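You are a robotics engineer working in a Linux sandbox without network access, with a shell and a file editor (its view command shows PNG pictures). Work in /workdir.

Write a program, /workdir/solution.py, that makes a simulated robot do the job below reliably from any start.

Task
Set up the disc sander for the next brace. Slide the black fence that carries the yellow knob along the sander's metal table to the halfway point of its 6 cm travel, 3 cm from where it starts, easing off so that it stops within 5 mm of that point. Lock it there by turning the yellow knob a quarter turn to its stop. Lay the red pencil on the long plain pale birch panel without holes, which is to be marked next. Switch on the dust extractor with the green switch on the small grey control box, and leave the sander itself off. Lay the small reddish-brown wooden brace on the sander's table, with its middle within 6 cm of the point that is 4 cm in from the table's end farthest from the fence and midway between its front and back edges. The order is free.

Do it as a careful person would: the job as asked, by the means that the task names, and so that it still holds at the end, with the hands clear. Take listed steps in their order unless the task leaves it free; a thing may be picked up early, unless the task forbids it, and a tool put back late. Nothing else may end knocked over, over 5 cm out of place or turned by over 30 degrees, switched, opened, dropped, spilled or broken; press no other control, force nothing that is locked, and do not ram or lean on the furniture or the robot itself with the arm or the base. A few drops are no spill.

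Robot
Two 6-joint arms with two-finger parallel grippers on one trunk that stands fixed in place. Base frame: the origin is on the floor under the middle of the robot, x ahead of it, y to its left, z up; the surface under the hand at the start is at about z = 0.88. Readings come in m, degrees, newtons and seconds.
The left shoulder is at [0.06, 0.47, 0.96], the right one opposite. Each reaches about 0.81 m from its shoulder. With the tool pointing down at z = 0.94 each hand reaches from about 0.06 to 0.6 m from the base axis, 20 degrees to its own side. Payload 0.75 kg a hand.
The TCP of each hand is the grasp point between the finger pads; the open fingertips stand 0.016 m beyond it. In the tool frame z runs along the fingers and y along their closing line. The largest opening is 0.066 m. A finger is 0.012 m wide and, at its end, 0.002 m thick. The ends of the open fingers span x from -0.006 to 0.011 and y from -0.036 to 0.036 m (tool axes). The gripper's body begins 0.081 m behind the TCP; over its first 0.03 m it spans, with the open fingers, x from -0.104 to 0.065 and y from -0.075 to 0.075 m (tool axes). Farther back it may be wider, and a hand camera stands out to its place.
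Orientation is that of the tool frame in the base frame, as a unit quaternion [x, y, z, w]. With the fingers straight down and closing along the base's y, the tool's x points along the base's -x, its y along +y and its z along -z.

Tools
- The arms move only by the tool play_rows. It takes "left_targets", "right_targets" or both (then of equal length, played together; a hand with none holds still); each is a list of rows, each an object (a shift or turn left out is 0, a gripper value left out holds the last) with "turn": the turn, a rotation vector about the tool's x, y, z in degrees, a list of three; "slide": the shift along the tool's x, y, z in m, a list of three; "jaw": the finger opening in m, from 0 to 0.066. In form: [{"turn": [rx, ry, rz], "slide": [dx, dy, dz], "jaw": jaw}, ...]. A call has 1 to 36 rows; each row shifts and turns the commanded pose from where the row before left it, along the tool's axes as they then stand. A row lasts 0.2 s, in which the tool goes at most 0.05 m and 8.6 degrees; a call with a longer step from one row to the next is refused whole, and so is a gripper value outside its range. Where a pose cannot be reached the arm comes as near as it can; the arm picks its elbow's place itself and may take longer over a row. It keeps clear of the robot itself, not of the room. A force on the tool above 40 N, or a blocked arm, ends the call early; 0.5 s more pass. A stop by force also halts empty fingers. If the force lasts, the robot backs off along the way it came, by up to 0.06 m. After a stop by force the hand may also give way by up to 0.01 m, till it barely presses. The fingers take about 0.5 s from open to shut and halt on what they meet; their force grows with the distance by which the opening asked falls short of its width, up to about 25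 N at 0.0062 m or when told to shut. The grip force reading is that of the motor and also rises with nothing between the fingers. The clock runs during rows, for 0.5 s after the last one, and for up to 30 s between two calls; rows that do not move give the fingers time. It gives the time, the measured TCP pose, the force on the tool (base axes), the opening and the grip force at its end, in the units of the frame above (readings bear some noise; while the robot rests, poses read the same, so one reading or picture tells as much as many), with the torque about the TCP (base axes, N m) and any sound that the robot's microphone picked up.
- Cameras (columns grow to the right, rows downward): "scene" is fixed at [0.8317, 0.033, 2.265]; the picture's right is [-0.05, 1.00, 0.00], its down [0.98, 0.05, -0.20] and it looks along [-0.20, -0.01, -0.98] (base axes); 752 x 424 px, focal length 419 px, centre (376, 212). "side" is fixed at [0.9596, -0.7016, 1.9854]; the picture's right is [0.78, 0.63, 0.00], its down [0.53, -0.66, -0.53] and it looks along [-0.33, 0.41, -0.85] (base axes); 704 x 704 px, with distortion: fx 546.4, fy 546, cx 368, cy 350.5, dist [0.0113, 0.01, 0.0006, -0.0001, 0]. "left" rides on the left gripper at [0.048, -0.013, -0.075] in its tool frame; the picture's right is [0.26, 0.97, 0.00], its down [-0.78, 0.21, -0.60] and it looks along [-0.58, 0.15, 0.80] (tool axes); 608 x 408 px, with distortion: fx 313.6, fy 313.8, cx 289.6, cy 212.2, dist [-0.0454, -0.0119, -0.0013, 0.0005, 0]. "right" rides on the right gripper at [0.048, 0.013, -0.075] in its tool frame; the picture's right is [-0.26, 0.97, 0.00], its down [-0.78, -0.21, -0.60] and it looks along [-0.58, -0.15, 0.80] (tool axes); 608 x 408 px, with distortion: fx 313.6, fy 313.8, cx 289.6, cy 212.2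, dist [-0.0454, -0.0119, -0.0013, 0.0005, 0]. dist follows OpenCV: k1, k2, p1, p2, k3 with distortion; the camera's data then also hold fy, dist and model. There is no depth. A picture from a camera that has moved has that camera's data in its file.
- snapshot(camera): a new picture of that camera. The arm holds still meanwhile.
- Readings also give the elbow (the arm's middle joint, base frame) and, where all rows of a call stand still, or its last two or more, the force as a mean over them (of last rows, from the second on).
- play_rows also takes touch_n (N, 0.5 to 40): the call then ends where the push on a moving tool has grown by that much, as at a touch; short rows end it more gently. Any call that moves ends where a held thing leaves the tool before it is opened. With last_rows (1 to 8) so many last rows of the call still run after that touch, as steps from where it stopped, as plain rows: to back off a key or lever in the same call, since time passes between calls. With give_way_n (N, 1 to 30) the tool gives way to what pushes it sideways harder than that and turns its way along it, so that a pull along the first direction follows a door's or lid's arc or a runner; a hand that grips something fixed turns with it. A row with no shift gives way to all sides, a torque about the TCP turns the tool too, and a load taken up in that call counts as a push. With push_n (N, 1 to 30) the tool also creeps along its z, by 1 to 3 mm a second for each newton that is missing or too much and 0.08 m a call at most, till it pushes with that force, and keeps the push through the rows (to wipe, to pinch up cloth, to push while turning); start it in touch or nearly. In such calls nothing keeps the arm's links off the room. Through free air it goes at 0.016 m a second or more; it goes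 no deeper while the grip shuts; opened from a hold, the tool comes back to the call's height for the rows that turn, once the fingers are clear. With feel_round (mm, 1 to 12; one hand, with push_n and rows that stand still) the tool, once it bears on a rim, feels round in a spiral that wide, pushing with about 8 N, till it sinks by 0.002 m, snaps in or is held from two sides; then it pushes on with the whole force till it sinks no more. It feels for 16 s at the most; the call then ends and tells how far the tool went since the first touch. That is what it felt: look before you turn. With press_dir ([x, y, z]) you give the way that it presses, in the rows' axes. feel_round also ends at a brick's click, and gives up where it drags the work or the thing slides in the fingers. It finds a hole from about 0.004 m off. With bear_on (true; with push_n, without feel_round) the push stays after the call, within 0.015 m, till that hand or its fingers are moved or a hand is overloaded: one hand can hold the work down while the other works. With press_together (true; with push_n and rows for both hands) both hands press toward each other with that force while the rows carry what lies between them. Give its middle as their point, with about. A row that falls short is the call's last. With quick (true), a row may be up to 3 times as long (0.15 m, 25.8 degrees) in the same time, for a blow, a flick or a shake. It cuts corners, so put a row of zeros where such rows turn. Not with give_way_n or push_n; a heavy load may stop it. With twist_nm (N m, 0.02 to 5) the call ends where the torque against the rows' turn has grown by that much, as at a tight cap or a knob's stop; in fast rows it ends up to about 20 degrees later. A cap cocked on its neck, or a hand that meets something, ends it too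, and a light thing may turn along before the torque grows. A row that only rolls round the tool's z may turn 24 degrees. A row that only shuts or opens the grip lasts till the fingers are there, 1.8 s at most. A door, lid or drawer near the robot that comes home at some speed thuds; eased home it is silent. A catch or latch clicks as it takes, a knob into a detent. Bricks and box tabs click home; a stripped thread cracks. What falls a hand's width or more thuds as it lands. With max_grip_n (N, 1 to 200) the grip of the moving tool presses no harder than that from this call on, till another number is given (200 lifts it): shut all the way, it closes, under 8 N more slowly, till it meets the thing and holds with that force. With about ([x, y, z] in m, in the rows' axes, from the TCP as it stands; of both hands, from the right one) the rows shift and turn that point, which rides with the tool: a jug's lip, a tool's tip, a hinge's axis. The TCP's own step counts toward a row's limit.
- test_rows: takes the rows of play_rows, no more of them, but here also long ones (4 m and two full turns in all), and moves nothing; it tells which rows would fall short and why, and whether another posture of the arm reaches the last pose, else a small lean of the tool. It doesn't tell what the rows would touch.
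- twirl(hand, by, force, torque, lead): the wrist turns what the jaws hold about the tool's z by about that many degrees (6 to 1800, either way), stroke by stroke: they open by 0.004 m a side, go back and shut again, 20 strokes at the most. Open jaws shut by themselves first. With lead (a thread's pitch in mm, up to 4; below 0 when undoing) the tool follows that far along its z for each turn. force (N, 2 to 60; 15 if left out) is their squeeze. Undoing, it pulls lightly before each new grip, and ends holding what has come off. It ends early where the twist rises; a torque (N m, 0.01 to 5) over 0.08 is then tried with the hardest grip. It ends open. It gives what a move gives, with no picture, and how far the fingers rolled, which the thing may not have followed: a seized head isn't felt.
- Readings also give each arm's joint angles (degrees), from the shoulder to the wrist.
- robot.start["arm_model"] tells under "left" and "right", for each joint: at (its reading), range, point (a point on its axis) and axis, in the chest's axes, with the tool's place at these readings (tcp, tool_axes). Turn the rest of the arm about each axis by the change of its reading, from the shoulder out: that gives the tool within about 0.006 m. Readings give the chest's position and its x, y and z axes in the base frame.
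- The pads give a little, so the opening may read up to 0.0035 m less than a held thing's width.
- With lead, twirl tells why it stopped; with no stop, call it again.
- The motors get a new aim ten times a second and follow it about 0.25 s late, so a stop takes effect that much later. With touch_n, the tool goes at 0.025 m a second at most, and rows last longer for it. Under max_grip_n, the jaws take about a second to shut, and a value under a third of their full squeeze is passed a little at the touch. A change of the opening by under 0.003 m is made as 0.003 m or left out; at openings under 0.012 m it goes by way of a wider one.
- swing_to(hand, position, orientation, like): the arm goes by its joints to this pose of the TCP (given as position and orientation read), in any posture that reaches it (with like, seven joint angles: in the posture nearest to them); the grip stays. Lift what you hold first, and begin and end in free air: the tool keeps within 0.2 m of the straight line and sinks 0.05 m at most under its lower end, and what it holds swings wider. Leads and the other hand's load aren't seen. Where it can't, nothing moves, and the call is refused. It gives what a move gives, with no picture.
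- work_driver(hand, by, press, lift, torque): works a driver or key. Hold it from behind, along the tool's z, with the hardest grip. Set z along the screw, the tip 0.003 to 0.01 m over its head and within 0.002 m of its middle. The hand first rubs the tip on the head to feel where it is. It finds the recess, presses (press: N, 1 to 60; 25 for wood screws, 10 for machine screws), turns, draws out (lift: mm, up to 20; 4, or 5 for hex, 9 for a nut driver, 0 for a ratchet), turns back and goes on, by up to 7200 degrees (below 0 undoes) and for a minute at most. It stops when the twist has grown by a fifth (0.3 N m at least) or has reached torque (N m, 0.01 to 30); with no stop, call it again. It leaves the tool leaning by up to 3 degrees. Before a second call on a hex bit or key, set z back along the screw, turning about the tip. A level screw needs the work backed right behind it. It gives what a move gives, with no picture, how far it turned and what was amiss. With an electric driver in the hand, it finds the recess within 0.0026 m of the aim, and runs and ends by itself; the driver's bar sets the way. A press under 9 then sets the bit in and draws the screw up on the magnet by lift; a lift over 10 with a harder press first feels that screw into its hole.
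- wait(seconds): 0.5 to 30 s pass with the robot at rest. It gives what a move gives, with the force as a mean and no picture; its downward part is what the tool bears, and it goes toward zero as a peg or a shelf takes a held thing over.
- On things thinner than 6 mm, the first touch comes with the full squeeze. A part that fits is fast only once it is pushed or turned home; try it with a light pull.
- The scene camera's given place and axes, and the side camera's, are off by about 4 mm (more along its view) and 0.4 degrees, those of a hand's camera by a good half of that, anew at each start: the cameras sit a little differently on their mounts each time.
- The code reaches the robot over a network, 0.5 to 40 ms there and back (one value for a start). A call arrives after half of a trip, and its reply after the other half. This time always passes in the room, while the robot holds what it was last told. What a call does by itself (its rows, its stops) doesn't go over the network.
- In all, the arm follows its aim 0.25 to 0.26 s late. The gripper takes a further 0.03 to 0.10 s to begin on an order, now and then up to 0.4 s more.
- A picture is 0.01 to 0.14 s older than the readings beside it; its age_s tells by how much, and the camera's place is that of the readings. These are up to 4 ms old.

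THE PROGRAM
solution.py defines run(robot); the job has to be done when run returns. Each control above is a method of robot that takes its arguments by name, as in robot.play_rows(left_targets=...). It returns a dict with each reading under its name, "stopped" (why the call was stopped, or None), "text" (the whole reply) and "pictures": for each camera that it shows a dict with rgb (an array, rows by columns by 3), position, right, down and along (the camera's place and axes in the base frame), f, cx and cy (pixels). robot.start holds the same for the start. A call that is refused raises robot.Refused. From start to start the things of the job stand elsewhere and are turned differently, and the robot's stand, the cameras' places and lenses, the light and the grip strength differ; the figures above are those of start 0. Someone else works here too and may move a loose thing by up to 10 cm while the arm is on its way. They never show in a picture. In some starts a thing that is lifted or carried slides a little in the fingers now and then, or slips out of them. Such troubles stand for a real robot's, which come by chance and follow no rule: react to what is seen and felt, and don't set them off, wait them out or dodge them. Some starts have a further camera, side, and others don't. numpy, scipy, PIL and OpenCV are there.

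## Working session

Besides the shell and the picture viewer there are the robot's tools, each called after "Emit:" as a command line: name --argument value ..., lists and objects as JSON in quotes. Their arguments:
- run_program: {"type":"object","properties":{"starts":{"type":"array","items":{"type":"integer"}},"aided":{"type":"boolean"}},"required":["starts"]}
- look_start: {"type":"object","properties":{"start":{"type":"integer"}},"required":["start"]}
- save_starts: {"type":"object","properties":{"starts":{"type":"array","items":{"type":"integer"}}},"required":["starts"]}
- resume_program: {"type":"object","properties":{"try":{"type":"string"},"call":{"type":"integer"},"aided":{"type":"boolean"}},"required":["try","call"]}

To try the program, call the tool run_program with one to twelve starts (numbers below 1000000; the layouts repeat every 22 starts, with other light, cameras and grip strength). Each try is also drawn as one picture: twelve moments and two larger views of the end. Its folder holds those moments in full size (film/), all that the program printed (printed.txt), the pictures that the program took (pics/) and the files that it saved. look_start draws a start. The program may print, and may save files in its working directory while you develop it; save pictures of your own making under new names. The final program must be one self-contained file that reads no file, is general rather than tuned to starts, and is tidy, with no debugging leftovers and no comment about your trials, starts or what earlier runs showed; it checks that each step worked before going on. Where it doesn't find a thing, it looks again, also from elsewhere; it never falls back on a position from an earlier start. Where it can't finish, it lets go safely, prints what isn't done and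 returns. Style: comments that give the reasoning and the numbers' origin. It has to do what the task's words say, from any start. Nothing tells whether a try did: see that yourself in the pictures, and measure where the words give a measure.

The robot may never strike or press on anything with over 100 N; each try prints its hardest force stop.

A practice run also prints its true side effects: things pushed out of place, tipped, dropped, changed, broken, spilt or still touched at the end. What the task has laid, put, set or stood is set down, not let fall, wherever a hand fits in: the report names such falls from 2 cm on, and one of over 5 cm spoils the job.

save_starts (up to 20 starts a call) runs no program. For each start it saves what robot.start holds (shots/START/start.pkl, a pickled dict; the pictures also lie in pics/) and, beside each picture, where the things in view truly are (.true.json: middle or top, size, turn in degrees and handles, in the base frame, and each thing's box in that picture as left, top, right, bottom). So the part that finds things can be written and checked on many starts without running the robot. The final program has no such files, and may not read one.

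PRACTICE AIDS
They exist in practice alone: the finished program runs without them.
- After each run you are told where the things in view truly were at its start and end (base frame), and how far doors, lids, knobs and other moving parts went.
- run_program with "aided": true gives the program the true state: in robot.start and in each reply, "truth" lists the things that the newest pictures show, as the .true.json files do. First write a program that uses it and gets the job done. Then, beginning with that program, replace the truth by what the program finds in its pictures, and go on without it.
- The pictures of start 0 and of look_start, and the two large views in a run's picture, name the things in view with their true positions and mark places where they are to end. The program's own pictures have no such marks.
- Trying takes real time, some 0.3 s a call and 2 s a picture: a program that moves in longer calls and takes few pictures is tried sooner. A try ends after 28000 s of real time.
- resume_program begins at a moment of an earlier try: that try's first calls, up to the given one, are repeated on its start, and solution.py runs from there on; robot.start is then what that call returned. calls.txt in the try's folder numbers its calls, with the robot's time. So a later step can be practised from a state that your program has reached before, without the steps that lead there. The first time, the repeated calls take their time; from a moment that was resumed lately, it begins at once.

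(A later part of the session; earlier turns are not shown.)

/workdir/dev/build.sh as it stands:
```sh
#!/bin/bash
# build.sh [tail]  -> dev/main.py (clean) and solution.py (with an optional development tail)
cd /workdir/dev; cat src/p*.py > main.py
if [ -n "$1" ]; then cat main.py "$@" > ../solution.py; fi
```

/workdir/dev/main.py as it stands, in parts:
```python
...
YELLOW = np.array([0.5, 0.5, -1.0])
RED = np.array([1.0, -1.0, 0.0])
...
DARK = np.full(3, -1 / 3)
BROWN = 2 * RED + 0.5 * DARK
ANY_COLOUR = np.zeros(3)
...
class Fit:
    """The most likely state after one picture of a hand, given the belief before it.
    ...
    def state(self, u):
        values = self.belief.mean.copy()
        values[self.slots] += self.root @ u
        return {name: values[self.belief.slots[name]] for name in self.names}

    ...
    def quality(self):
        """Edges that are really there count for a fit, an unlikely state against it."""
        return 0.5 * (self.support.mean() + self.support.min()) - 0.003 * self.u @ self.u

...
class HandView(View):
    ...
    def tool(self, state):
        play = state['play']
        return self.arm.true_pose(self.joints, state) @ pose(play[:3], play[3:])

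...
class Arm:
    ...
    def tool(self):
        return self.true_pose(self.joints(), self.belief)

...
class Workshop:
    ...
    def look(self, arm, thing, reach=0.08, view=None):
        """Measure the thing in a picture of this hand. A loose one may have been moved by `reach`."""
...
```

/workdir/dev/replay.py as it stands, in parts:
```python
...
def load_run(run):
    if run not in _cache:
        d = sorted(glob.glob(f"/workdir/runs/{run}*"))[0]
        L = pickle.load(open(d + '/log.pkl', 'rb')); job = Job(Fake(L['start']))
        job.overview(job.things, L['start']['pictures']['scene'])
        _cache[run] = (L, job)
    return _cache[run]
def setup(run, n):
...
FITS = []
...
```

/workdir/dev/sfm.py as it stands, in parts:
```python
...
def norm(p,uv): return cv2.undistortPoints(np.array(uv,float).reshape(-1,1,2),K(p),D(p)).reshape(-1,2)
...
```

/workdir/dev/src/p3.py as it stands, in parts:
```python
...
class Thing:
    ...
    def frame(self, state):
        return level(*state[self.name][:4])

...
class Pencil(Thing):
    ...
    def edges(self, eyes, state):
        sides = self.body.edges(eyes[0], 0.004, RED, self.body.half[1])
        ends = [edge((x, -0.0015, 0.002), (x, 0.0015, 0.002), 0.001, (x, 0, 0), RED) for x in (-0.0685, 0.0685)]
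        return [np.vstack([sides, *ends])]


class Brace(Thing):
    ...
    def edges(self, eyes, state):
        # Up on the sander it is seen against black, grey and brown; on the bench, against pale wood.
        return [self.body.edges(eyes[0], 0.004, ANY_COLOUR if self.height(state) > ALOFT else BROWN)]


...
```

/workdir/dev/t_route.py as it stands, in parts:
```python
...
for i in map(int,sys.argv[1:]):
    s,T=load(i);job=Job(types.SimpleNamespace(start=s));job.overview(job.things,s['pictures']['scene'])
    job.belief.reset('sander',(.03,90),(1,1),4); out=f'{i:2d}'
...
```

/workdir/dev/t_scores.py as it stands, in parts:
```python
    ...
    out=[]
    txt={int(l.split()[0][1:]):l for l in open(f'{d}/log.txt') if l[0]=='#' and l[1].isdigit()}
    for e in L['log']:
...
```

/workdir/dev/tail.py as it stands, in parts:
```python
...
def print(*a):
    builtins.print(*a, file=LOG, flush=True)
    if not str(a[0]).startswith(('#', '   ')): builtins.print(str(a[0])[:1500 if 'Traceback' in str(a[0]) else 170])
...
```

Emit:
run_program --starts '[9,14,8,10,15,17,18,21]' --aided true

```text
start 9: the program ran to its end; ended at 205 s after 117 calls; force stops 0; side effects: fence lock was not taken as far as it goes; picture: runs/023_start9/film.png
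truly, at the start (base frame, m): sander fence middle [0.496, -0.102, 1.072], slid to 0.0 (shut 0.0, open 0.06); fence lock middle [0.483, -0.101, 1.098], turned to 0.0 degrees (shut 0.0, open 90.0); pencil middle [0.253, -0.508, 0.884], turned 102.0 degrees; birch back panel middle [0.816, -0.495, 0.884], turned -1.0 degrees; extractor switch middle [0.607, 0.12, 0.957], turned to -22.0 degrees (shut -22.0, open 22.0); hardwood brace middle [0.438, -0.496, 0.895], turned -168.0 degrees; sander table top [0.493, -0.215, 1.062], turned -90.0 degrees; tape measure middle [0.3, -0.65, 0.913], turned -90.0 degrees; sanding disc middle [0.551, -0.18, 1.07], turned to -0.0 degrees (shut 0.0, open 360.0); sander switch middle [0.61, -0.18, 1.159], turned to -22.0 degrees (shut -22.0, open 22.0)
truly, at the end (base frame, m): sander fence middle [0.496, -0.102, 1.072], slid to 0.0 (shut 0.0, open 0.06); fence lock middle [0.483, -0.101, 1.098], turned to 0.0 degrees (shut 0.0, open 90.0); pencil middle [0.58, -0.5, 0.893], turned 103.0 degrees; birch back panel middle [0.816, -0.495, 0.884], turned -2.0 degrees; extractor switch middle [0.607, 0.12, 0.957], turned to -22.0 degrees (shut -22.0, open 22.0); hardwood brace middle [0.489, -0.224, 1.077], turned -120.0 degrees; sander table top [0.493, -0.215, 1.062], turned -90.0 degrees; tape measure middle [0.3, -0.65, 0.913], turned -90.0 degrees; sanding disc middle [0.551, -0.18, 1.07], turned to -0.0 degrees (shut 0.0, open 360.0); sander switch middle [0.61, -0.18, 1.159], turned to -22.0 degrees (shut -22.0, open 22.0)
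truly, parts that move: sander fence slides from 0 (shut) to 60 (open) mm: 0 at the start, 0 to 0 on the way, 0 at the end; fence lock turns from 0 (shut) to 90 (open) degrees: 0 at the start, 0 to 0 on the way, 0 at the end; extractor switch turns from -22 (shut) to 22 (open) degrees: -22 at the start, -22 to -22 on the way, -22 at the end; sanding disc turns from 0 (shut) to 360 (open) degrees: -0 at the start, -0 to -0 on the way, -0 at the end; sander switch turns from -22 (shut) to 22 (open) degrees: -22 at the start, -22 to -22 on the way, -22 at the end
DROP pencil at [0.4058, -0.4984, 0.9771]
Carrying the pencil: the right arm was stopped: simulated slip
Trying to lay the pencil on the birch panel: the pencil slipped out of the fingers
DROP brace at [0.4829, -0.2314, 1.1156]
Carrying the brace: the right arm was stopped: simulated slip
Trying to lay the brace on the sander's table: the brace slipped out of the fingers

start 14: the program ran to its end; ended at 351 s after 208 calls; force stops 0; side effects: blank was dropped, not set down; fence lock was not taken as far as it goes; hardwood brace was let fall 22 cm into its place; picture: runs/023_start14/film.png
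truly, at the start (base frame, m): sander fence middle [0.496, 0.048, 1.072], slid to 0.0 (shut 0.0, open 0.06); fence lock middle [0.483, 0.049, 1.098], turned to 0.0 degrees (shut 0.0, open 90.0); pencil middle [0.33, -0.272, 0.884], turned -25.0 degrees; birch back panel middle [0.816, -0.345, 0.884], turned -1.0 degrees; extractor switch middle [0.607, 0.27, 0.957], turned to -22.0 degrees (shut -22.0, open 22.0); hardwood brace middle [0.461, -0.266, 0.895], turned 106.0 degrees; sander table top [0.493, -0.065, 1.062], turned -90.0 degrees; tape measure middle [0.3, -0.5, 0.913], turned -90.0 degrees
truly, at the end (base frame, m): sander fence middle [0.496, 0.048, 1.072], slid to 0.0 (shut 0.0, open 0.06); fence lock middle [0.483, 0.049, 1.098], turned to 0.0 degrees (shut 0.0, open 90.0); pencil middle [0.574, -0.332, 0.893], turned -76.0 degrees; birch back panel middle [0.816, -0.345, 0.884], turned -1.0 degrees; extractor switch middle [0.607, 0.27, 0.957], turned to -22.0 degrees (shut -22.0, open 22.0); hardwood brace middle [0.495, -0.235, 0.895], turned 43.0 degrees; sander table top [0.493, -0.065, 1.062], turned -90.0 degrees; tape measure middle [0.3, -0.5, 0.913], turned -90.0 degrees
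truly, parts that move: sander fence slides from 0 (shut) to 60 (open) mm: 0 at the start, 0 to 0 on the way, 0 at the end; fence lock turns from 0 (shut) to 90 (open) degrees: 0 at the start, 0 to 0 on the way, 0 at the end; extractor switch turns from -22 (shut) to 22 (open) degrees: -22 at the start, -22 to -22 on the way, -22 at the end; sander switch turns from -22 (shut) to 22 (open) degrees: -22 at the start, -22 to -22 on the way, -22 at the end; sanding disc turns from 0 (shut) to 360 (open) degrees: -0 at the start, -0 to -0 on the way, -0 at the end
DROP pencil at [0.5243, -0.3268, 0.95]
Carrying the pencil: the right arm was stopped: simulated slip
Trying to lay the pencil on the birch panel: the pencil slipped out of the fingers
DROP brace at [0.4718, -0.2253, 1.1311]
Carrying the brace: the right arm was stopped: simulated slip
Trying to lay the brace on the sander's table: the brace slipped out of the fingers
Trying to lay the brace on the sander's table: the brace does not stay where it is seen
Trying to lay the brace on the sander's table: the brace does not stay where it is seen
Trying to lay the brace on the sander's table: the brace does not stay where it is seen
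Trying to lay the brace on the sander's table: the brace does not show where it should be
Trying to lay the brace on the sander's table: the brace does not stay where it is seen
Not done: lay the brace on the sander's table

start 8: the program ran to its end; ended at 194 s after 108 calls; force stops 0; side effects: fence lock was not taken as far as it goes; picture: runs/023_start8/film.png
truly, at the start (base frame, m): sander fence middle [0.496, 0.048, 1.072], slid to 0.0 (shut 0.0, open 0.06); fence lock middle [0.483, 0.049, 1.098], turned to 0.0 degrees (shut 0.0, open 90.0); pencil middle [0.31, -0.356, 0.884], turned 50.0 degrees; birch back panel middle [0.816, -0.345, 0.884], turned -1.0 degrees; extractor switch middle [0.607, 0.27, 0.957], turned to -22.0 degrees (shut -22.0, open 22.0); hardwood brace middle [0.476, -0.355, 0.895], turned 96.0 degrees; sander table top [0.493, -0.065, 1.062], turned -90.0 degrees; tape measure middle [0.3, -0.5, 0.913], turned -90.0 degrees
truly, at the end (base frame, m): sander fence middle [0.496, 0.048, 1.072], slid to 0.0 (shut 0.0, open 0.06); fence lock middle [0.483, 0.049, 1.098], turned to 0.0 degrees (shut 0.0, open 90.0); pencil middle [0.574, -0.341, 0.893], turned 73.0 degrees; birch back panel middle [0.816, -0.345, 0.884], turned -2.0 degrees; extractor switch middle [0.607, 0.27, 0.957], turned to -22.0 degrees (shut -22.0, open 22.0); hardwood brace middle [0.488, -0.079, 1.077], turned 61.0 degrees; sander table top [0.493, -0.065, 1.062], turned -90.0 degrees; tape measure middle [0.3, -0.5, 0.913], turned -90.0 degrees
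truly, parts that move: sander fence slides from 0 (shut) to 60 (open) mm: 0 at the start, 0 to 0 on the way, 0 at the end; fence lock turns from 0 (shut) to 90 (open) degrees: 0 at the start, 0 to 0 on the way, 0 at the end; extractor switch turns from -22 (shut) to 22 (open) degrees: -22 at the start, -22 to -22 on the way, -22 at the end; sander switch turns from -22 (shut) to 22 (open) degrees: -22 at the start, -22 to -22 on the way, -22 at the end; sanding disc turns from 0 (shut) to 360 (open) degrees: -0 at the start, -0 to -0 on the way, -0 at the end
DROP pencil at [0.4694, -0.3496, 0.9653]
Carrying the pencil: the right arm was stopped: simulated slip
Trying to lay the pencil on the birch panel: the pencil slipped out of the fingers
DROP brace at [0.4621, -0.3086, 1.1181]
Carrying the brace: the right arm was stopped: simulated slip
Trying to lay the brace on the sander's table: the brace slipped out of the fingers

start 10: the program ran to its end; ended at 192 s after 112 calls; force stops 0; side effects: fence lock was not taken as far as it goes; picture: runs/023_start10/film.png
truly, at the start (base frame, m): sander fence middle [0.496, -0.002, 1.072], slid to 0.0 (shut 0.0, open 0.06); fence lock middle [0.483, -0.001, 1.098], turned to 0.0 degrees (shut 0.0, open 90.0); pencil middle [0.296, -0.254, 0.884], turned -27.0 degrees; birch back panel middle [0.816, -0.395, 0.884], turned -1.0 degrees; extractor switch middle [0.607, 0.22, 0.957], turned to -22.0 degrees (shut -22.0, open 22.0); hardwood brace middle [0.441, -0.387, 0.895], turned -136.0 degrees; sander table top [0.493, -0.115, 1.062], turned -90.0 degrees; tape measure middle [0.3, -0.55, 0.913], turned -90.0 degrees
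truly, at the end (base frame, m): sander fence middle [0.496, -0.002, 1.072], slid to 0.0 (shut 0.0, open 0.06); fence lock middle [0.483, -0.001, 1.098], turned to 0.0 degrees (shut 0.0, open 90.0); pencil middle [0.581, -0.396, 0.893], turned -76.0 degrees; birch back panel middle [0.816, -0.395, 0.884], turned -1.0 degrees; extractor switch middle [0.607, 0.22, 0.957], turned to -22.0 degrees (shut -22.0, open 22.0); hardwood brace middle [0.485, -0.125, 1.077], turned -119.0 degrees; sander table top [0.493, -0.115, 1.062], turned -90.0 degrees; tape measure middle [0.3, -0.55, 0.913], turned -90.0 degrees
truly, parts that move: sander fence slides from 0 (shut) to 60 (open) mm: 0 at the start, 0 to 0 on the way, 0 at the end; fence lock turns from 0 (shut) to 90 (open) degrees: 0 at the start, 0 to 0 on the way, 0 at the end; extractor switch turns from -22 (shut) to 22 (open) degrees: -22 at the start, -22 to -22 on the way, -22 at the end; sanding disc turns from 0 (shut) to 360 (open) degrees: -0 at the start, -0 to -0 on the way, -0 at the end; sander switch turns from -22 (shut) to 22 (open) degrees: -22 at the start, -22 to -22 on the way, -22 at the end
DROP pencil at [0.4208, -0.3435, 0.9738]
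Carrying the pencil: the right arm was stopped: simulated slip
Trying to lay the pencil on the birch panel: the pencil slipped out of the fingers
DROP brace at [0.4823, -0.1449, 1.1154]
Carrying the brace: the right arm was stopped: simulated slip
Trying to lay the brace on the sander's table: the brace slipped out of the fingers

start 15: the program ran to its end; ended at 248 s after 134 calls; force stops 0; side effects: fence lock was not taken as far as it goes; picture: runs/023_start15/film.png
truly, at the start (base frame, m): sander fence middle [0.496, -0.002, 1.072], slid to 0.0 (shut 0.0, open 0.06); fence lock middle [0.483, -0.001, 1.098], turned to 0.0 degrees (shut 0.0, open 90.0); pencil middle [0.304, -0.326, 0.884], turned 3.0 degrees; birch back panel middle [0.816, -0.395, 0.884], turned -1.0 degrees; extractor switch middle [0.607, 0.22, 0.957], turned to -22.0 degrees (shut -22.0, open 22.0); hardwood brace middle [0.44, -0.341, 0.895], turned -91.0 degrees; sander table top [0.493, -0.115, 1.062], turned -90.0 degrees; tape measure middle [0.3, -0.55, 0.913], turned -90.0 degrees
truly, at the end (base frame, m): sander fence middle [0.496, -0.002, 1.072], slid to 0.0 (shut 0.0, open 0.06); fence lock middle [0.483, -0.001, 1.098], turned to 0.0 degrees (shut 0.0, open 90.0); pencil middle [0.576, -0.385, 0.893], turned -77.0 degrees; birch back panel middle [0.816, -0.395, 0.884], turned -2.0 degrees; extractor switch middle [0.607, 0.22, 0.957], turned to -22.0 degrees (shut -22.0, open 22.0); hardwood brace middle [0.487, -0.123, 1.077], turned -120.0 degrees; sander table top [0.493, -0.115, 1.062], turned -90.0 degrees; tape measure middle [0.3, -0.55, 0.913], turned -90.0 degrees
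truly, parts that move: sander fence slides from 0 (shut) to 60 (open) mm: 0 at the start, 0 to 0 on the way, 0 at the end; fence lock turns from 0 (shut) to 90 (open) degrees: 0 at the start, 0 to 0 on the way, 0 at the end; extractor switch turns from -22 (shut) to 22 (open) degrees: -22 at the start, -22 to -22 on the way, -22 at the end; sander switch turns from -22 (shut) to 22 (open) degrees: -22 at the start, -22 to -22 on the way, -22 at the end; sanding disc turns from 0 (shut) to 360 (open) degrees: -0 at the start, -0 to -0 on the way, -0 at the end
DROP pencil at [0.4511, -0.3407, 0.9674]
Carrying the pencil: the right arm was stopped: simulated slip
Trying to lay the pencil on the birch panel: the pencil slipped out of the fingers
Trying to lay the pencil on the birch panel: the fingers missed the pencil
DROP brace at [0.4391, -0.3175, 0.9569]
Carrying the brace: the right arm was stopped: simulated slip
Trying to lay the brace on the sander's table: the brace slipped out of the fingers

start 17: the program ran to its end; ended at 185 s after 108 calls; force stops 0; side effects: fence lock was not taken as far as it goes; picture: runs/023_start17/film.png
truly, at the start (base frame, m): sander fence middle [0.496, -0.002, 1.072], slid to 0.0 (shut 0.0, open 0.06); fence lock middle [0.483, -0.001, 1.098], turned to 0.0 degrees (shut 0.0, open 90.0); pencil middle [0.301, -0.332, 0.884], turned -76.0 degrees; birch back panel middle [0.816, -0.395, 0.884], turned -1.0 degrees; extractor switch middle [0.607, 0.22, 0.957], turned to -22.0 degrees (shut -22.0, open 22.0); hardwood brace middle [0.471, -0.329, 0.895], turned 88.0 degrees; sander table top [0.493, -0.115, 1.062], turned -90.0 degrees; tape measure middle [0.3, -0.55, 0.913], turned -90.0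 degrees
truly, at the end (base frame, m): sander fence middle [0.496, -0.002, 1.072], slid to 0.0 (shut 0.0, open 0.06); fence lock middle [0.483, -0.001, 1.098], turned to 0.0 degrees (shut 0.0, open 90.0); pencil middle [0.579, -0.384, 0.893], turned -106.0 degrees; birch back panel middle [0.816, -0.395, 0.884], turned -2.0 degrees; extractor switch middle [0.607, 0.22, 0.957], turned to -22.0 degrees (shut -22.0, open 22.0); hardwood brace middle [0.489, -0.129, 1.077], turned 61.0 degrees; sander table top [0.493, -0.115, 1.062], turned -90.0 degrees; tape measure middle [0.3, -0.55, 0.913], turned -90.0 degrees
truly, parts that move: sander fence slides from 0 (shut) to 60 (open) mm: 0 at the start, 0 to 0 on the way, 0 at the end; fence lock turns from 0 (shut) to 90 (open) degrees: 0 at the start, 0 to 0 on the way, 0 at the end; extractor switch turns from -22 (shut) to 22 (open) degrees: -22 at the start, -22 to -22 on the way, -22 at the end; sander switch turns from -22 (shut) to 22 (open) degrees: -22 at the start, -22 to -22 on the way, -22 at the end; sanding disc turns from 0 (shut) to 360 (open) degrees: -0 at the start, -0 to -0 on the way, -0 at the end
DROP pencil at [0.43, -0.3668, 0.9743]
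Carrying the pencil: the right arm was stopped: simulated slip
Trying to lay the pencil on the birch panel: the pencil slipped out of the fingers
DROP brace at [0.457, -0.341, 1.148]
Carrying the brace: the right arm was stopped: simulated slip
Trying to lay the brace on the sander's table: the brace slipped out of the fingers

start 18: the program ran to its end; ended at 186 s after 110 calls; force stops 0; side effects: fence lock was not taken as far as it goes; picture: runs/023_start18/film.png
truly, at the start (base frame, m): sander fence middle [0.496, 0.048, 1.072], slid to 0.0 (shut 0.0, open 0.06); fence lock middle [0.483, 0.049, 1.098], turned to 0.0 degrees (shut 0.0, open 90.0); pencil middle [0.347, -0.354, 0.884], turned -117.0 degrees; birch back panel middle [0.816, -0.345, 0.884], turned -1.0 degrees; extractor switch middle [0.607, 0.27, 0.957], turned to -22.0 degrees (shut -22.0, open 22.0); hardwood brace middle [0.466, -0.339, 0.895], turned 102.0 degrees; sander table top [0.493, -0.065, 1.062], turned -90.0 degrees; tape measure middle [0.3, -0.5, 0.913], turned -90.0 degrees
truly, at the end (base frame, m): sander fence middle [0.496, 0.048, 1.072], slid to 0.0 (shut 0.0, open 0.06); fence lock middle [0.483, 0.049, 1.098], turned to 0.0 degrees (shut 0.0, open 90.0); pencil middle [0.579, -0.336, 0.893], turned -106.0 degrees; birch back panel middle [0.815, -0.344, 0.884], turned -2.0 degrees; extractor switch middle [0.607, 0.27, 0.957], turned to -22.0 degrees (shut -22.0, open 22.0); hardwood brace middle [0.488, -0.078, 1.077], turned 61.0 degrees; sander table top [0.493, -0.065, 1.062], turned -90.0 degrees; tape measure middle [0.3, -0.5, 0.913], turned -90.0 degrees
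truly, parts that move: sander fence slides from 0 (shut) to 60 (open) mm: 0 at the start, 0 to 0 on the way, 0 at the end; fence lock turns from 0 (shut) to 90 (open) degrees: 0 at the start, 0 to 0 on the way, 0 at the end; extractor switch turns from -22 (shut) to 22 (open) degrees: -22 at the start, -22 to -22 on the way, -22 at the end; sander switch turns from -22 (shut) to 22 (open) degrees: -22 at the start, -22 to -22 on the way, -22 at the end; sanding disc turns from 0 (shut) to 360 (open) degrees: -0 at the start, -0 to -0 on the way, -0 at the end
DROP pencil at [0.5134, -0.3368, 0.954]
Carrying the pencil: the right arm was stopped: simulated slip
Trying to lay the pencil on the birch panel: the pencil slipped out of the fingers
DROP brace at [0.4592, -0.2511, 1.1215]
Carrying the brace: the right arm was stopped: simulated slip
Trying to lay the brace on the sander's table: the brace slipped out of the fingers

start 21: the program ran to its end; ended at 269 s after 143 calls; force stops 0; side effects: blank was dropped, not set down; fence lock was not taken as far as it goes; hardwood brace was let fall 14 cm into its place; picture: runs/023_start21/film.png
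truly, at the start (base frame, m): sander fence middle [0.496, 0.098, 1.072], slid to 0.0 (shut 0.0, open 0.06); fence lock middle [0.483, 0.099, 1.098], turned to 0.0 degrees (shut 0.0, open 90.0); pencil middle [0.332, -0.214, 0.884], turned 167.0 degrees; birch back panel middle [0.816, -0.295, 0.884], turned -1.0 degrees; extractor switch middle [0.607, 0.32, 0.957], turned to -22.0 degrees (shut -22.0, open 22.0); hardwood brace middle [0.467, -0.209, 0.895], turned -101.0 degrees; sander table top [0.493, -0.015, 1.062], turned -90.0 degrees; tape measure middle [0.3, -0.45, 0.913], turned -90.0 degrees
truly, at the end (base frame, m): sander fence middle [0.496, 0.098, 1.072], slid to 0.0 (shut 0.0, open 0.06); fence lock middle [0.483, 0.099, 1.098], turned to 0.0 degrees (shut 0.0, open 90.0); pencil middle [0.578, -0.294, 0.893], turned 104.0 degrees; birch back panel middle [0.818, -0.294, 0.884], turned -2.0 degrees; extractor switch middle [0.607, 0.32, 0.957], turned to -22.0 degrees (shut -22.0, open 22.0); hardwood brace middle [0.504, -0.186, 0.925], turned -86.0 degrees; sander table top [0.493, -0.015, 1.062], turned -90.0 degrees; tape measure middle [0.3, -0.45, 0.913], turned -90.0 degrees
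truly, parts that move: sander fence slides from 0 (shut) to 60 (open) mm: 0 at the start, 0 to 0 on the way, 0 at the end; fence lock turns from 0 (shut) to 90 (open) degrees: 0 at the start, 0 to 0 on the way, 0 at the end; extractor switch turns from -22 (shut) to 22 (open) degrees: -22 at the start, -22 to -22 on the way, -22 at the end; sanding disc turns from 0 (shut) to 360 (open) degrees: -0 at the start, -0 to -0 on the way, -0 at the end; sander switch turns from -22 (shut) to 22 (open) degrees: -22 at the start, -22 to -22 on the way, -22 at the end; blast gate slides from 0 (shut) to 70 (open) mm: 0 at the start, 0 to 0 on the way, 0 at the end
DROP pencil at [0.5534, -0.2761, 0.9803]
Carrying the pencil: the right arm was stopped: simulated slip
Trying to lay the pencil on the birch panel: the pencil slipped out of the fingers
DROP brace at [0.4602, -0.1728, 1.1247]
Carrying the brace: the right arm was stopped: simulated slip
Trying to lay the brace on the sander's table: the brace slipped out of the fingers
Trying to lay the brace on the sander's table: the brace does not show where it should be
Trying to lay the brace on the sander's table: the brace does not show where it should be
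Trying to lay the brace on the sander's table: the brace does not show where it should be
Trying to lay the brace on the sander's table: the brace does not show where it should be
Trying to lay the brace on the sander's table: the brace does not show where it should be
Not done: lay the brace on the sander's table
```

```bash
cd /workdir/dev; sed -i 's/types.SimpleNamespace(start=s)/types.SimpleNamespace(start=s,Refused=KeyError)/' t_*.py; cd ../runs; for d in 023_start14 023_start21; do echo $d; grep -A60 '^DROP brace' $d/log.txt | grep '^#[0-9]' | cut -c1-150 | head -16; done; grep -A26 '^DROP pencil' 023_start15/log.txt | cut -c1-150 | grep -E '^#|lower|grip'; python3 - <<'EOF'
import cv2,numpy as np,glob,re
def after(d,k):
    t=open(d+'/log.txt').read().split('DROP brace')[1]
    return [cv2.imread(f'{d}/fit_{int(n):03d}.jpg') for n in re.findall(r'^#(\d+) r bra',t,re.M)[:k]]
ims=after('023_start14',3)+after('023_start21',3)
cv2.imwrite('/tmp/h.png',np.vstack([np.hstack(ims[:3]),np.hstack(ims[3:])]))
EOF
```

```text
023_start14
#11 r san ok q [0.8  0.8  0.79] sup [0.79 0.83 0.79] u 0.5 [ 480.3   47.  1099.9] [-0.1 -0.  -1.4] d [ 0.4 -0.4  0.7]  true 0.0 true 0.0
#12 r bra NO q [0.58 0.58 0.58 0.58] sup [0.58] u 0.9 [ 490.2 -235.3  895. ] [41.7] d [0. 0. 0.]  true [0.495, -0.235, 0.895] 43.0
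#13 r bra ok q [0.65 0.47 0.47 0.63] sup [0.65] u 0.4 [ 490.6 -237.4  895. ] [43.1] d [ 1.1 -2.2 -0.6]  true [0.495, -0.235, 0.895] 43.0
#14 r bra NO q [0.51 0.52 0.53 0.15] sup [0.54] u 1.4 [ 490.6 -237.4  895. ] [43.1] d [0. 0. 0.]  true [0.495, -0.235, 0.895] 43.0
#15 r bra NO q [0.56 0.56 0.56 0.55] sup [0.57] u 1.6 [ 490.6 -237.4  895. ] [43.1] d [0. 0. 0.]  true [0.495, -0.235, 0.895] 43.0
#16 r bra ok q [0.64 0.64 0.63 0.43] sup [0.64] u 0.6 [ 490.2 -237.4  894.9] [43.3] d [-0.1  0.1 -0.6]  true [0.495, -0.235, 0.895] 43.0
#17 r bra NO q [ 0.53 -0.8  -0.74  0.24] sup [0.53] u 1.0 [ 490.2 -237.4  894.9] [43.3] d [0. 0. 0.]  true [0.495, -0.235, 0.895] 43.0
#18 r bra NO q [0.55 0.55 0.55 0.56] sup [0.57] u 1.5 [ 490.2 -237.4  894.9] [43.3] d [0. 0. 0.]  true [0.495, -0.235, 0.895] 43.0
#19 r bra ok q [0.62 0.62 0.62 0.43] sup [0.62] u 0.2 [ 490.2 -237.4  894.9] [43.3] d [0.1 0.1 0. ]  true [0.495, -0.235, 0.895] 43.0
#20 r bra NO q [ 0.5  -0.99 -0.99  0.26] sup [0.51] u 1.2 [ 490.2 -237.4  894.9] [43.3] d [0. 0. 0.]  true [0.495, -0.235, 0.895] 43.0
#21 r bra NO q [0.57 0.57 0.57 0.58] sup [0.59] u 1.5 [ 490.2 -237.4  894.9] [43.3] d [0. 0. 0.]  true [0.495, -0.235, 0.895] 43.0
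#22 r bra ok q [0.61 0.61 0.61 0.44] sup [0.61] u 0.2 [ 490.2 -237.4  894.9] [43.3] d [-0.  -0.1  0.3]  true [0.495, -0.235, 0.895] 43.0
#23 r bra NO q [ 0.56 -0.97 -0.97  0.28] sup [0.56] u 1.2 [ 490.2 -237.4  894.9] [43.3] d [0. 0. 0.]  true [0.495, -0.235, 0.895] 43.0
#24 r san ok q [0.79 0.76 0.76] sup [0.8  0.82 0.78] u 0.6 [ 480.4   47.5 1099.9] [-0.1 -0.  -2. ] d [ 0.4 -0.2  0.3]  true 0.0 true 0.0
#25 r bra NO q [0.59 0.59 0.59 0.59] sup [0.6] u 1.5 [ 490.3 -237.4  894.9] [43.3] d [0. 0. 0.]  true [0.495, -0.235, 0.895] 43.0
#26 r bra ok q [0.62 0.62 0.62 0.45] sup [0.62] u 0.6 [ 489.9 -237.4  895. ] [43.4] d [-0.5  0.2 -1. ]  true [0.495, -0.235, 0.895] 43.0
023_start21
#11 r san ok q [0.87 0.87 0.87] sup [0.86 0.87 0.9 ] u 0.8 [ 485.9  101.3 1100. ] [ 0.5 -0.  -0.9] d [ 2.3 -0.5  0.1]  true 0.0 true 0.0
#12 r bra NO q [0.21 0.28 0.27 0.26] sup [0.29] u 2.0 [ 503.1 -187.3  895. ] [-78.7] d [0. 0. 0.]  true [0.504, -0.186, 0.925] -86.0
#13 r bra NO q [0.41 0.39 0.32 0.3 ] sup [0.41] u 1.2 [ 503.1 -187.3  895. ] [-78.7] d [0. 0. 0.]  true [0.504, -0.186, 0.925] -86.0
#14 r bra NO q [0.42 0.38 0.39 0.31] sup [0.43] u 2.1 [ 503.1 -187.3  895. ] [-78.7] d [0. 0. 0.]  true [0.504, -0.186, 0.925] -86.0
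#15 r san ok q [0.87 0.87 0.87] sup [0.86 0.87 0.9 ] u 0.3 [ 485.9  101.3 1100.1] [ 0.5 -0.  -1.4] d [0.1 0.1 0.4]  true 0.0 true 0.0
#16 r bra NO q [0.34 0.36 0.3  0.3 ] sup [0.36] u 1.2 [ 502.2 -188.2  895. ] [-81.6] d [0. 0. 0.]  true [0.504, -0.186, 0.925] -86.0
#17 r bra NO q [0.41 0.3  0.31 0.26] sup [0.42] u 1.7 [ 502.2 -188.2  895. ] [-81.6] d [0. 0. 0.]  true [0.504, -0.186, 0.925] -86.0
#18 r bra NO q [0.47 0.46 0.42 0.42] sup [0.48] u 1.8 [ 502.2 -188.2  895. ] [-81.6] d [0. 0. 0.]  true [0.504, -0.186, 0.925] -86.0
#19 r san ok q [0.88 0.88 0.88] sup [0.87 0.88 0.9 ] u 0.5 [ 485.9  101.3 1100.1] [ 0.4 -0.  -1.8] d [-0.1 -0.3 -0.1]  true 0.0 true 0.0
#20 r bra NO q [0.25 0.21 0.25 0.23] sup [0.25] u 0.8 [ 503.1 -188.2  895. ] [-78.] d [0. 0. 0.]  true [0.504, -0.186, 0.925] -86.0
#21 r bra NO q [0.41 0.41 0.41 0.39] sup [0.41] u 1.4 [ 503.1 -188.2  895. ] [-78.] d [0. 0. 0.]  true [0.504, -0.186, 0.925] -86.0
#22 r bra NO q [0.39 0.32 0.33 0.32] sup [0.39] u 1.3 [ 503.1 -188.2  895. ] [-78.] d [0. 0. 0.]  true [0.504, -0.186, 0.925] -86.0
#23 r san ok q [0.88 0.88 0.88] sup [0.87 0.88 0.9 ] u 0.3 [ 485.9  101.3 1100.1] [ 0.4 -0.  -2.2] d [ 0.1  0.3 -0.1]  true 0.0 true 0.0
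#24 r bra NO q [0.25 0.26 0.26 0.24] sup [0.28] u 2.0 [ 503.1 -187.3  895. ] [-78.] d [0. 0. 0.]  true [0.504, -0.186, 0.925] -86.0
#25 r bra NO q [0.41 0.39 0.39 0.39] sup [0.42] u 1.8 [ 503.1 -187.3  895. ] [-78.] d [0. 0. 0.]  true [0.504, -0.186, 0.925] -86.0
#26 r bra NO q [0.43 0.4  0.4  0.4 ] sup [0.44] u 2.2 [ 503.1 -187.3  895. ] [-78.] d [0. 0. 0.]  true [0.504, -0.186, 0.925] -86.0
   41.9 r grip<carry n1 at [ 446.4 -343.7  969.3] lag [-0.  0. -0. -0. -0. -0.] F [-3. -1.  3.] gap 0.0 
#4 r pan ok q [0.9 0.9 0.9] sup [0.9] u 0.3 [ 573.  -396.1  889. ] [-3.5] d [-0.3 -0.1 -0.4] 
#5 r pen ok q [0.72 0.71 0.71 0.72] sup [0.74] u 2.4 [ 396.6 -351.8  884.7] [-38.8] d [ -0.5 -16.   -3.8]  true [0.396, -0.34, 0.904] -41.0
#6 r pen ok q [0.7  0.67 0.7  0.66] sup [0.72] u 2.3 [ 395.2 -351.   885.1] [-38.3] d [-2.3 -0.7 -2.8]  true [0.396, -0.34, 0.904] -41.0
   68.8 r move<lower n4 at [ 389.3 -349.5  909.8] lag [-0.1  0.   0.7  0.3  0.4 -0.1] F [-8. -4.  1.] gap 0.0281 
   71.2 r move<lower n4 at [ 390.8 -348.3  899.8] lag [ 0.3  0.  -0.1 -0.4  0.3  0.1] F [1. 2. 7.] gap 0.0281 
   72.5 r nudge<lower n4 at [ 391.  -348.7  898. ] lag [ 0.2  0.  -0.1 -0.4  0.3  0.3] F [1. 1. 6.] gap 0.0281 
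   73.9 r nudge<lower n4 at [ 391.3 -348.7  895.6] lag [ 0.1  0.2 -0.2 -0.3  0.4  0.2] F [0. 0. 7.] gap 0.0281 
   74.9 r grip<pick n1 at [ 391.5 -348.4  895.3] lag [ 0.2  0.3 -0.3 -0.3  0.3  0.2] F [3. 1. 9.] gap 0.0021 
   76.7 r grip<let_go n1 at [ 390.7 -348.4  894. ] lag [ 0.1  0.2  0.2 -0.1 -0.1 -0.1] F [3. 2. 5.] gap 0.0242 
#7 r san ok q [0.8  0.35 0.35] sup [0.77 0.9  0.88] u 1.7 [ 480.6   -7.2 1099.8] [-1.1 -0.  -1. ] d [  8.2 -11.8   4.8]  true 0.0 true 0.0
#8 r bra ok q [0.83 0.83 0.83 0.83] sup [0.84] u 0.8 [ 436.6 -347.8  895.1] [-92.6] d [-5.5 -1.  -0.1]  true [0.443, -0.341, 0.895] -92.0
```

View /tmp/h.png

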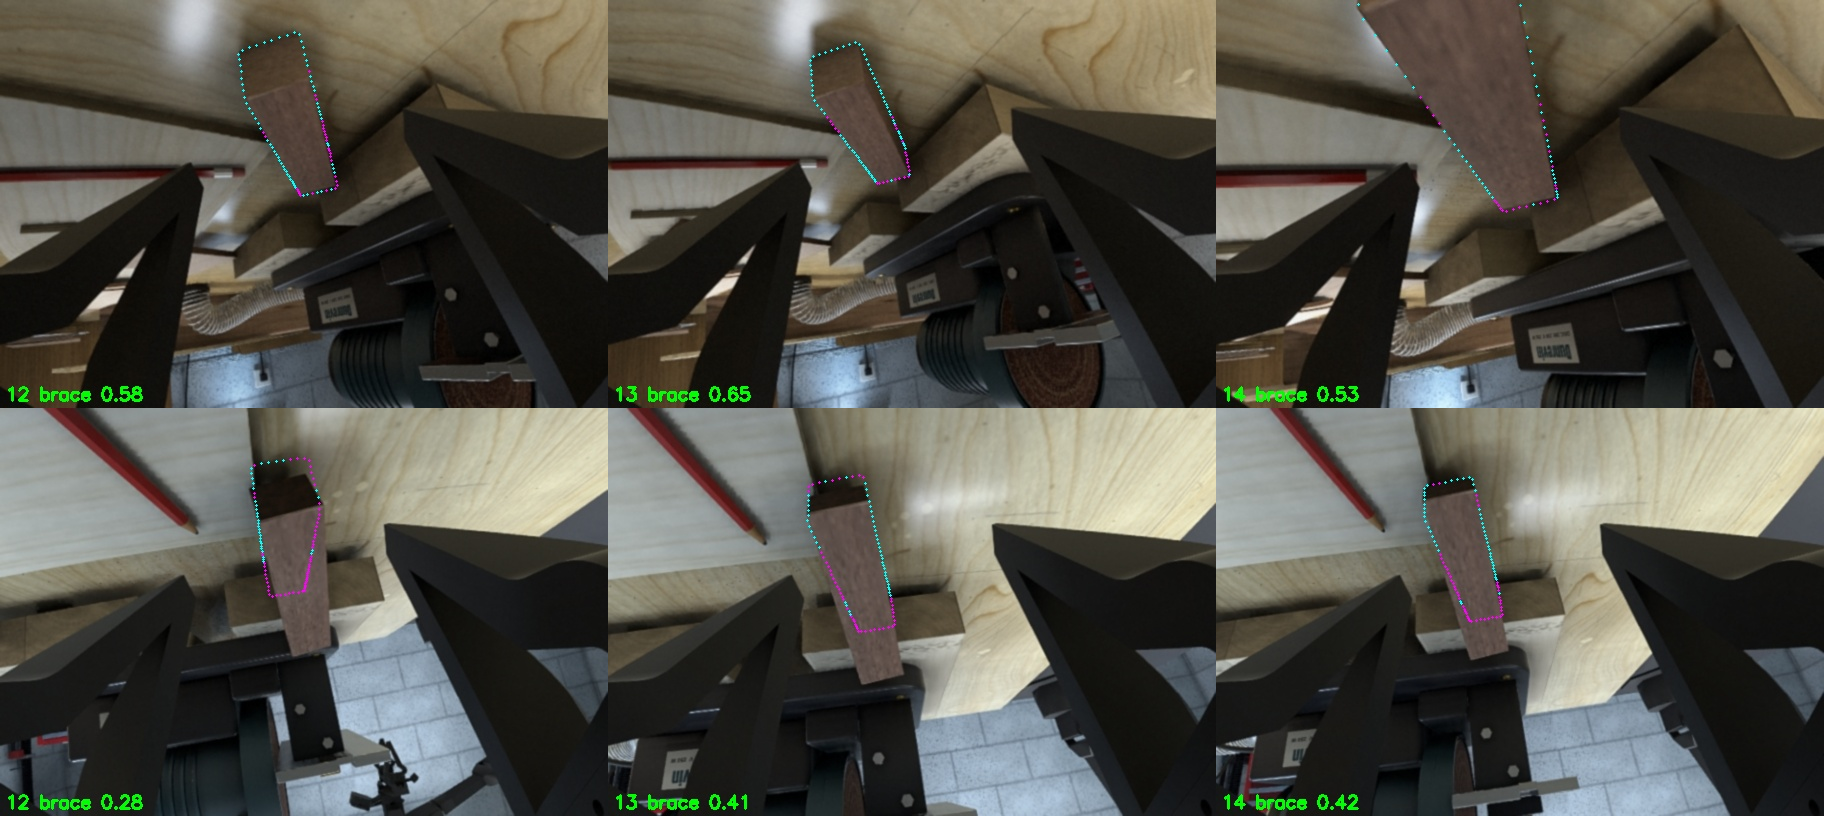

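```bash
cd /workdir/dev; ./build.sh; cat > t_col.py <<'EOF'
import sys,re,glob
from replay import *
cols={'BROWN':BROWN,'ANY':ANY_COLOUR,'3R':3*RED,'2R-Y':2*RED-0.7*YELLOW,'3R-Y+D':3*RED-0.5*YELLOW+0.2*DARK,'2R-.5Y+.3D':2*RED-0.5*YELLOW+0.3*DARK}
print(list(cols))
for run in sys.argv[1:]:
    L,_=load_run(run); d=sorted(glob.glob(f'../runs/{run}*'))[0]
    txt={int(l.split()[0][1:]):l for l in open(f'{d}/log.txt') if l[0]=='#' and l[1].isdigit()}
    k=0
    for e in L['log']:
        if e['thing']!='brace' or e['mean'][e['slots']['brace']][2]>.98: continue
        k+=1
        if k>7: break
        out=[]
        for nm,c in cols.items():
            job,arm,thing,view,_=setup(run,e['n']); FITS.clear()
            Brace.edges=lambda self,eyes,state:[self.body.edges(eyes[0],0.004,c)]
            job.look(arm,thing,e['reach'],view); f=max(FITS,key=Fit.quality)
            T=inv(view.tool(f.state(f.u)))@thing.frame(f.state(f.u))
            if nm=='BROWN': T0=T
            out.append(f'{f.quality():.2f}({norm((T-T0)[:3,3])*1e3:3.0f})')
        print(run,e['n'],' '.join(out),txt[e['n']].split('true')[-1].strip(),flush=True)
EOF
(python3 t_col.py 023_start14 023_start9 022_start16 020_start4 > /tmp/a.txt & python3 t_col.py 021_start1 023_start17 023_start8 020_start11 > /tmp/b.txt; wait); cat /tmp/a.txt /tmp/b.txt
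```

```text
['BROWN', 'ANY', '3R', '2R-Y', '3R-Y+D', '2R-.5Y+.3D']
023_start14 9 0.69(  0) 0.84(  3) 0.81(  2) 0.73(  2) 0.79(  1) 0.70(  1) [0.47, -0.256, 0.895] 111.0
023_start14 10 0.68(  0) 0.86(  1) 0.82(  0) 0.75(  1) 0.79(  0) 0.69(  0) [0.47, -0.256, 0.895] 111.0
023_start14 12 0.58(  0) 0.78(  4) 0.79(  2) 0.74(  3) 0.78(  1) 0.63(  1) [0.495, -0.235, 0.895] 43.0
023_start14 13 0.65(  0) 0.69(  1) 0.80(  1) 0.74(  1) 0.79(  1) 0.67(  0) [0.495, -0.235, 0.895] 43.0
023_start14 14 0.53(  0) 0.85(  2) 0.75(  0) 0.73(  1) 0.71(  0) 0.53(  0) [0.495, -0.235, 0.895] 43.0
023_start14 15 0.56(  0) 0.76(  3) 0.80(  1) 0.75(  2) 0.76(  0) 0.59(  1) [0.495, -0.235, 0.895] 43.0
023_start14 16 0.64(  0) 0.74(  2) 0.79(  1) 0.72(  1) 0.79(  0) 0.67(  0) [0.495, -0.235, 0.895] 43.0
023_start9 11 0.86(  0) 0.88(  0) 0.88(  0) 0.80(  1) 0.89(  0) 0.85(  0) [0.438, -0.496, 0.895] -168.0
023_start9 12 0.83(  0) 0.87(  0) 0.86(  0) 0.82(  0) 0.86(  0) 0.82(  0) [0.438, -0.496, 0.895] -168.0
022_start16 8 0.90(  0) 0.89(  0) 0.89(  0) 0.84(  1) 0.90(  0) 0.89(  0) [0.443, -0.341, 0.895] -58.0
022_start16 9 0.86(  0) 0.89(  0) 0.85(  0) 0.77(  0) 0.86(  0) 0.84(  0) [0.443, -0.341, 0.895] -58.0
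022_start16 11 0.81(  0) 0.84(  0) 0.87(  0) 0.79(  0) 0.86(  0) 0.80(  0) [0.436, -0.316, 0.895] 104.0
022_start16 12 0.81(  0) 0.87(  0) 0.86(  0) 0.79(  0) 0.85(  0) 0.80(  0) [0.436, -0.316, 0.895] 104.0
020_start4 17 0.78(  0) 0.77(  3) 0.85(  1) 0.80(  1) 0.84(  1) 0.79(  0) [0.436, -0.28, 0.895] -107.0
020_start4 18 0.76(  0) 0.84(  1) 0.85(  2) 0.79(  1) 0.83(  2) 0.77(  0) [0.436, -0.28, 0.895] -107.0
['BROWN', 'ANY', '3R', '2R-Y', '3R-Y+D', '2R-.5Y+.3D']
021_start1 9 0.87(  0) 0.78(  0) 0.87(  1) 0.80(  1) 0.88(  0) 0.85(  0) [0.432, -0.38, 0.895] -91.0
021_start1 10 0.90(  0) 0.89(  0) 0.88(  0) 0.83(  1) 0.89(  0) 0.88(  0) [0.432, -0.38, 0.895] -91.0
021_start1 11 0.48(  0) 0.53(  3) 0.41( 48) 0.05( 41) 0.40( 13) 0.41( 23) [-0.001, -0.419, 0.015] -149.0
021_start1 12 0.55(  0) 0.69( 50) 0.46(  1) 0.08( 22) 0.50(  3) 0.38(  1) [-0.001, -0.419, 0.015] -149.0
021_start1 13 0.48(  0) 0.66( 34) 0.44(  5) 0.41( 13) 0.46( 14) 0.45(  1) [-0.001, -0.419, 0.015] -149.0
021_start1 14 0.45(  0) 0.52(376) 0.49(  6) 0.39(346) 0.50(  0) 0.41(348) [-0.001, -0.419, 0.015] -149.0
021_start1 15 0.54(  0) 0.55(  9) 0.45( 19) 0.18( 10) 0.52(  1) 0.44(  2) [-0.001, -0.419, 0.015] -149.0
023_start17 9 0.70(  0) 0.77(  3) 0.83(  2) 0.76(  2) 0.81(  1) 0.70(  1) [0.471, -0.329, 0.895] 88.0
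023_start17 10 0.66(  0) 0.73(  1) 0.80(  0) 0.74(  1) 0.78(  0) 0.65(  0) [0.471, -0.329, 0.895] 88.0
023_start17 12 0.90(  0) 0.87(  1) 0.89(  1) 0.81(  1) 0.90(  0) 0.88(  0) [0.412, -0.343, 0.895] 103.0
023_start17 13 0.89(  0) 0.88(  0) 0.88(  0) 0.79(  0) 0.89(  0) 0.87(  0) [0.412, -0.343, 0.895] 103.0
023_start8 9 0.85(  0) 0.81(  0) 0.84(  1) 0.79(  1) 0.87(  0) 0.85(  0) [0.476, -0.355, 0.895] 96.0
023_start8 10 0.88(  0) 0.85(  0) 0.87(  0) 0.83(  0) 0.89(  0) 0.87(  0) [0.476, -0.355, 0.895] 96.0
023_start8 12 0.89(  0) 0.86(  1) 0.89(  1) 0.81(  1) 0.89(  0) 0.87(  0) [0.452, -0.326, 0.895] 105.0
023_start8 13 0.88(  0) 0.85(  0) 0.87(  0) 0.79(  0) 0.88(  0) 0.86(  0) [0.452, -0.326, 0.895] 105.0
020_start11 16 0.82(  0) 0.77(  2) 0.86(  0) 0.80(  1) 0.86(  0) 0.82(  0) [0.433, -0.403, 0.895] -127.0
020_start11 17 0.76(  0) 0.75(  1) 0.84(  0) 0.80(  1) 0.84(  0) 0.80(  0) [0.433, -0.403, 0.895] -127.0
```

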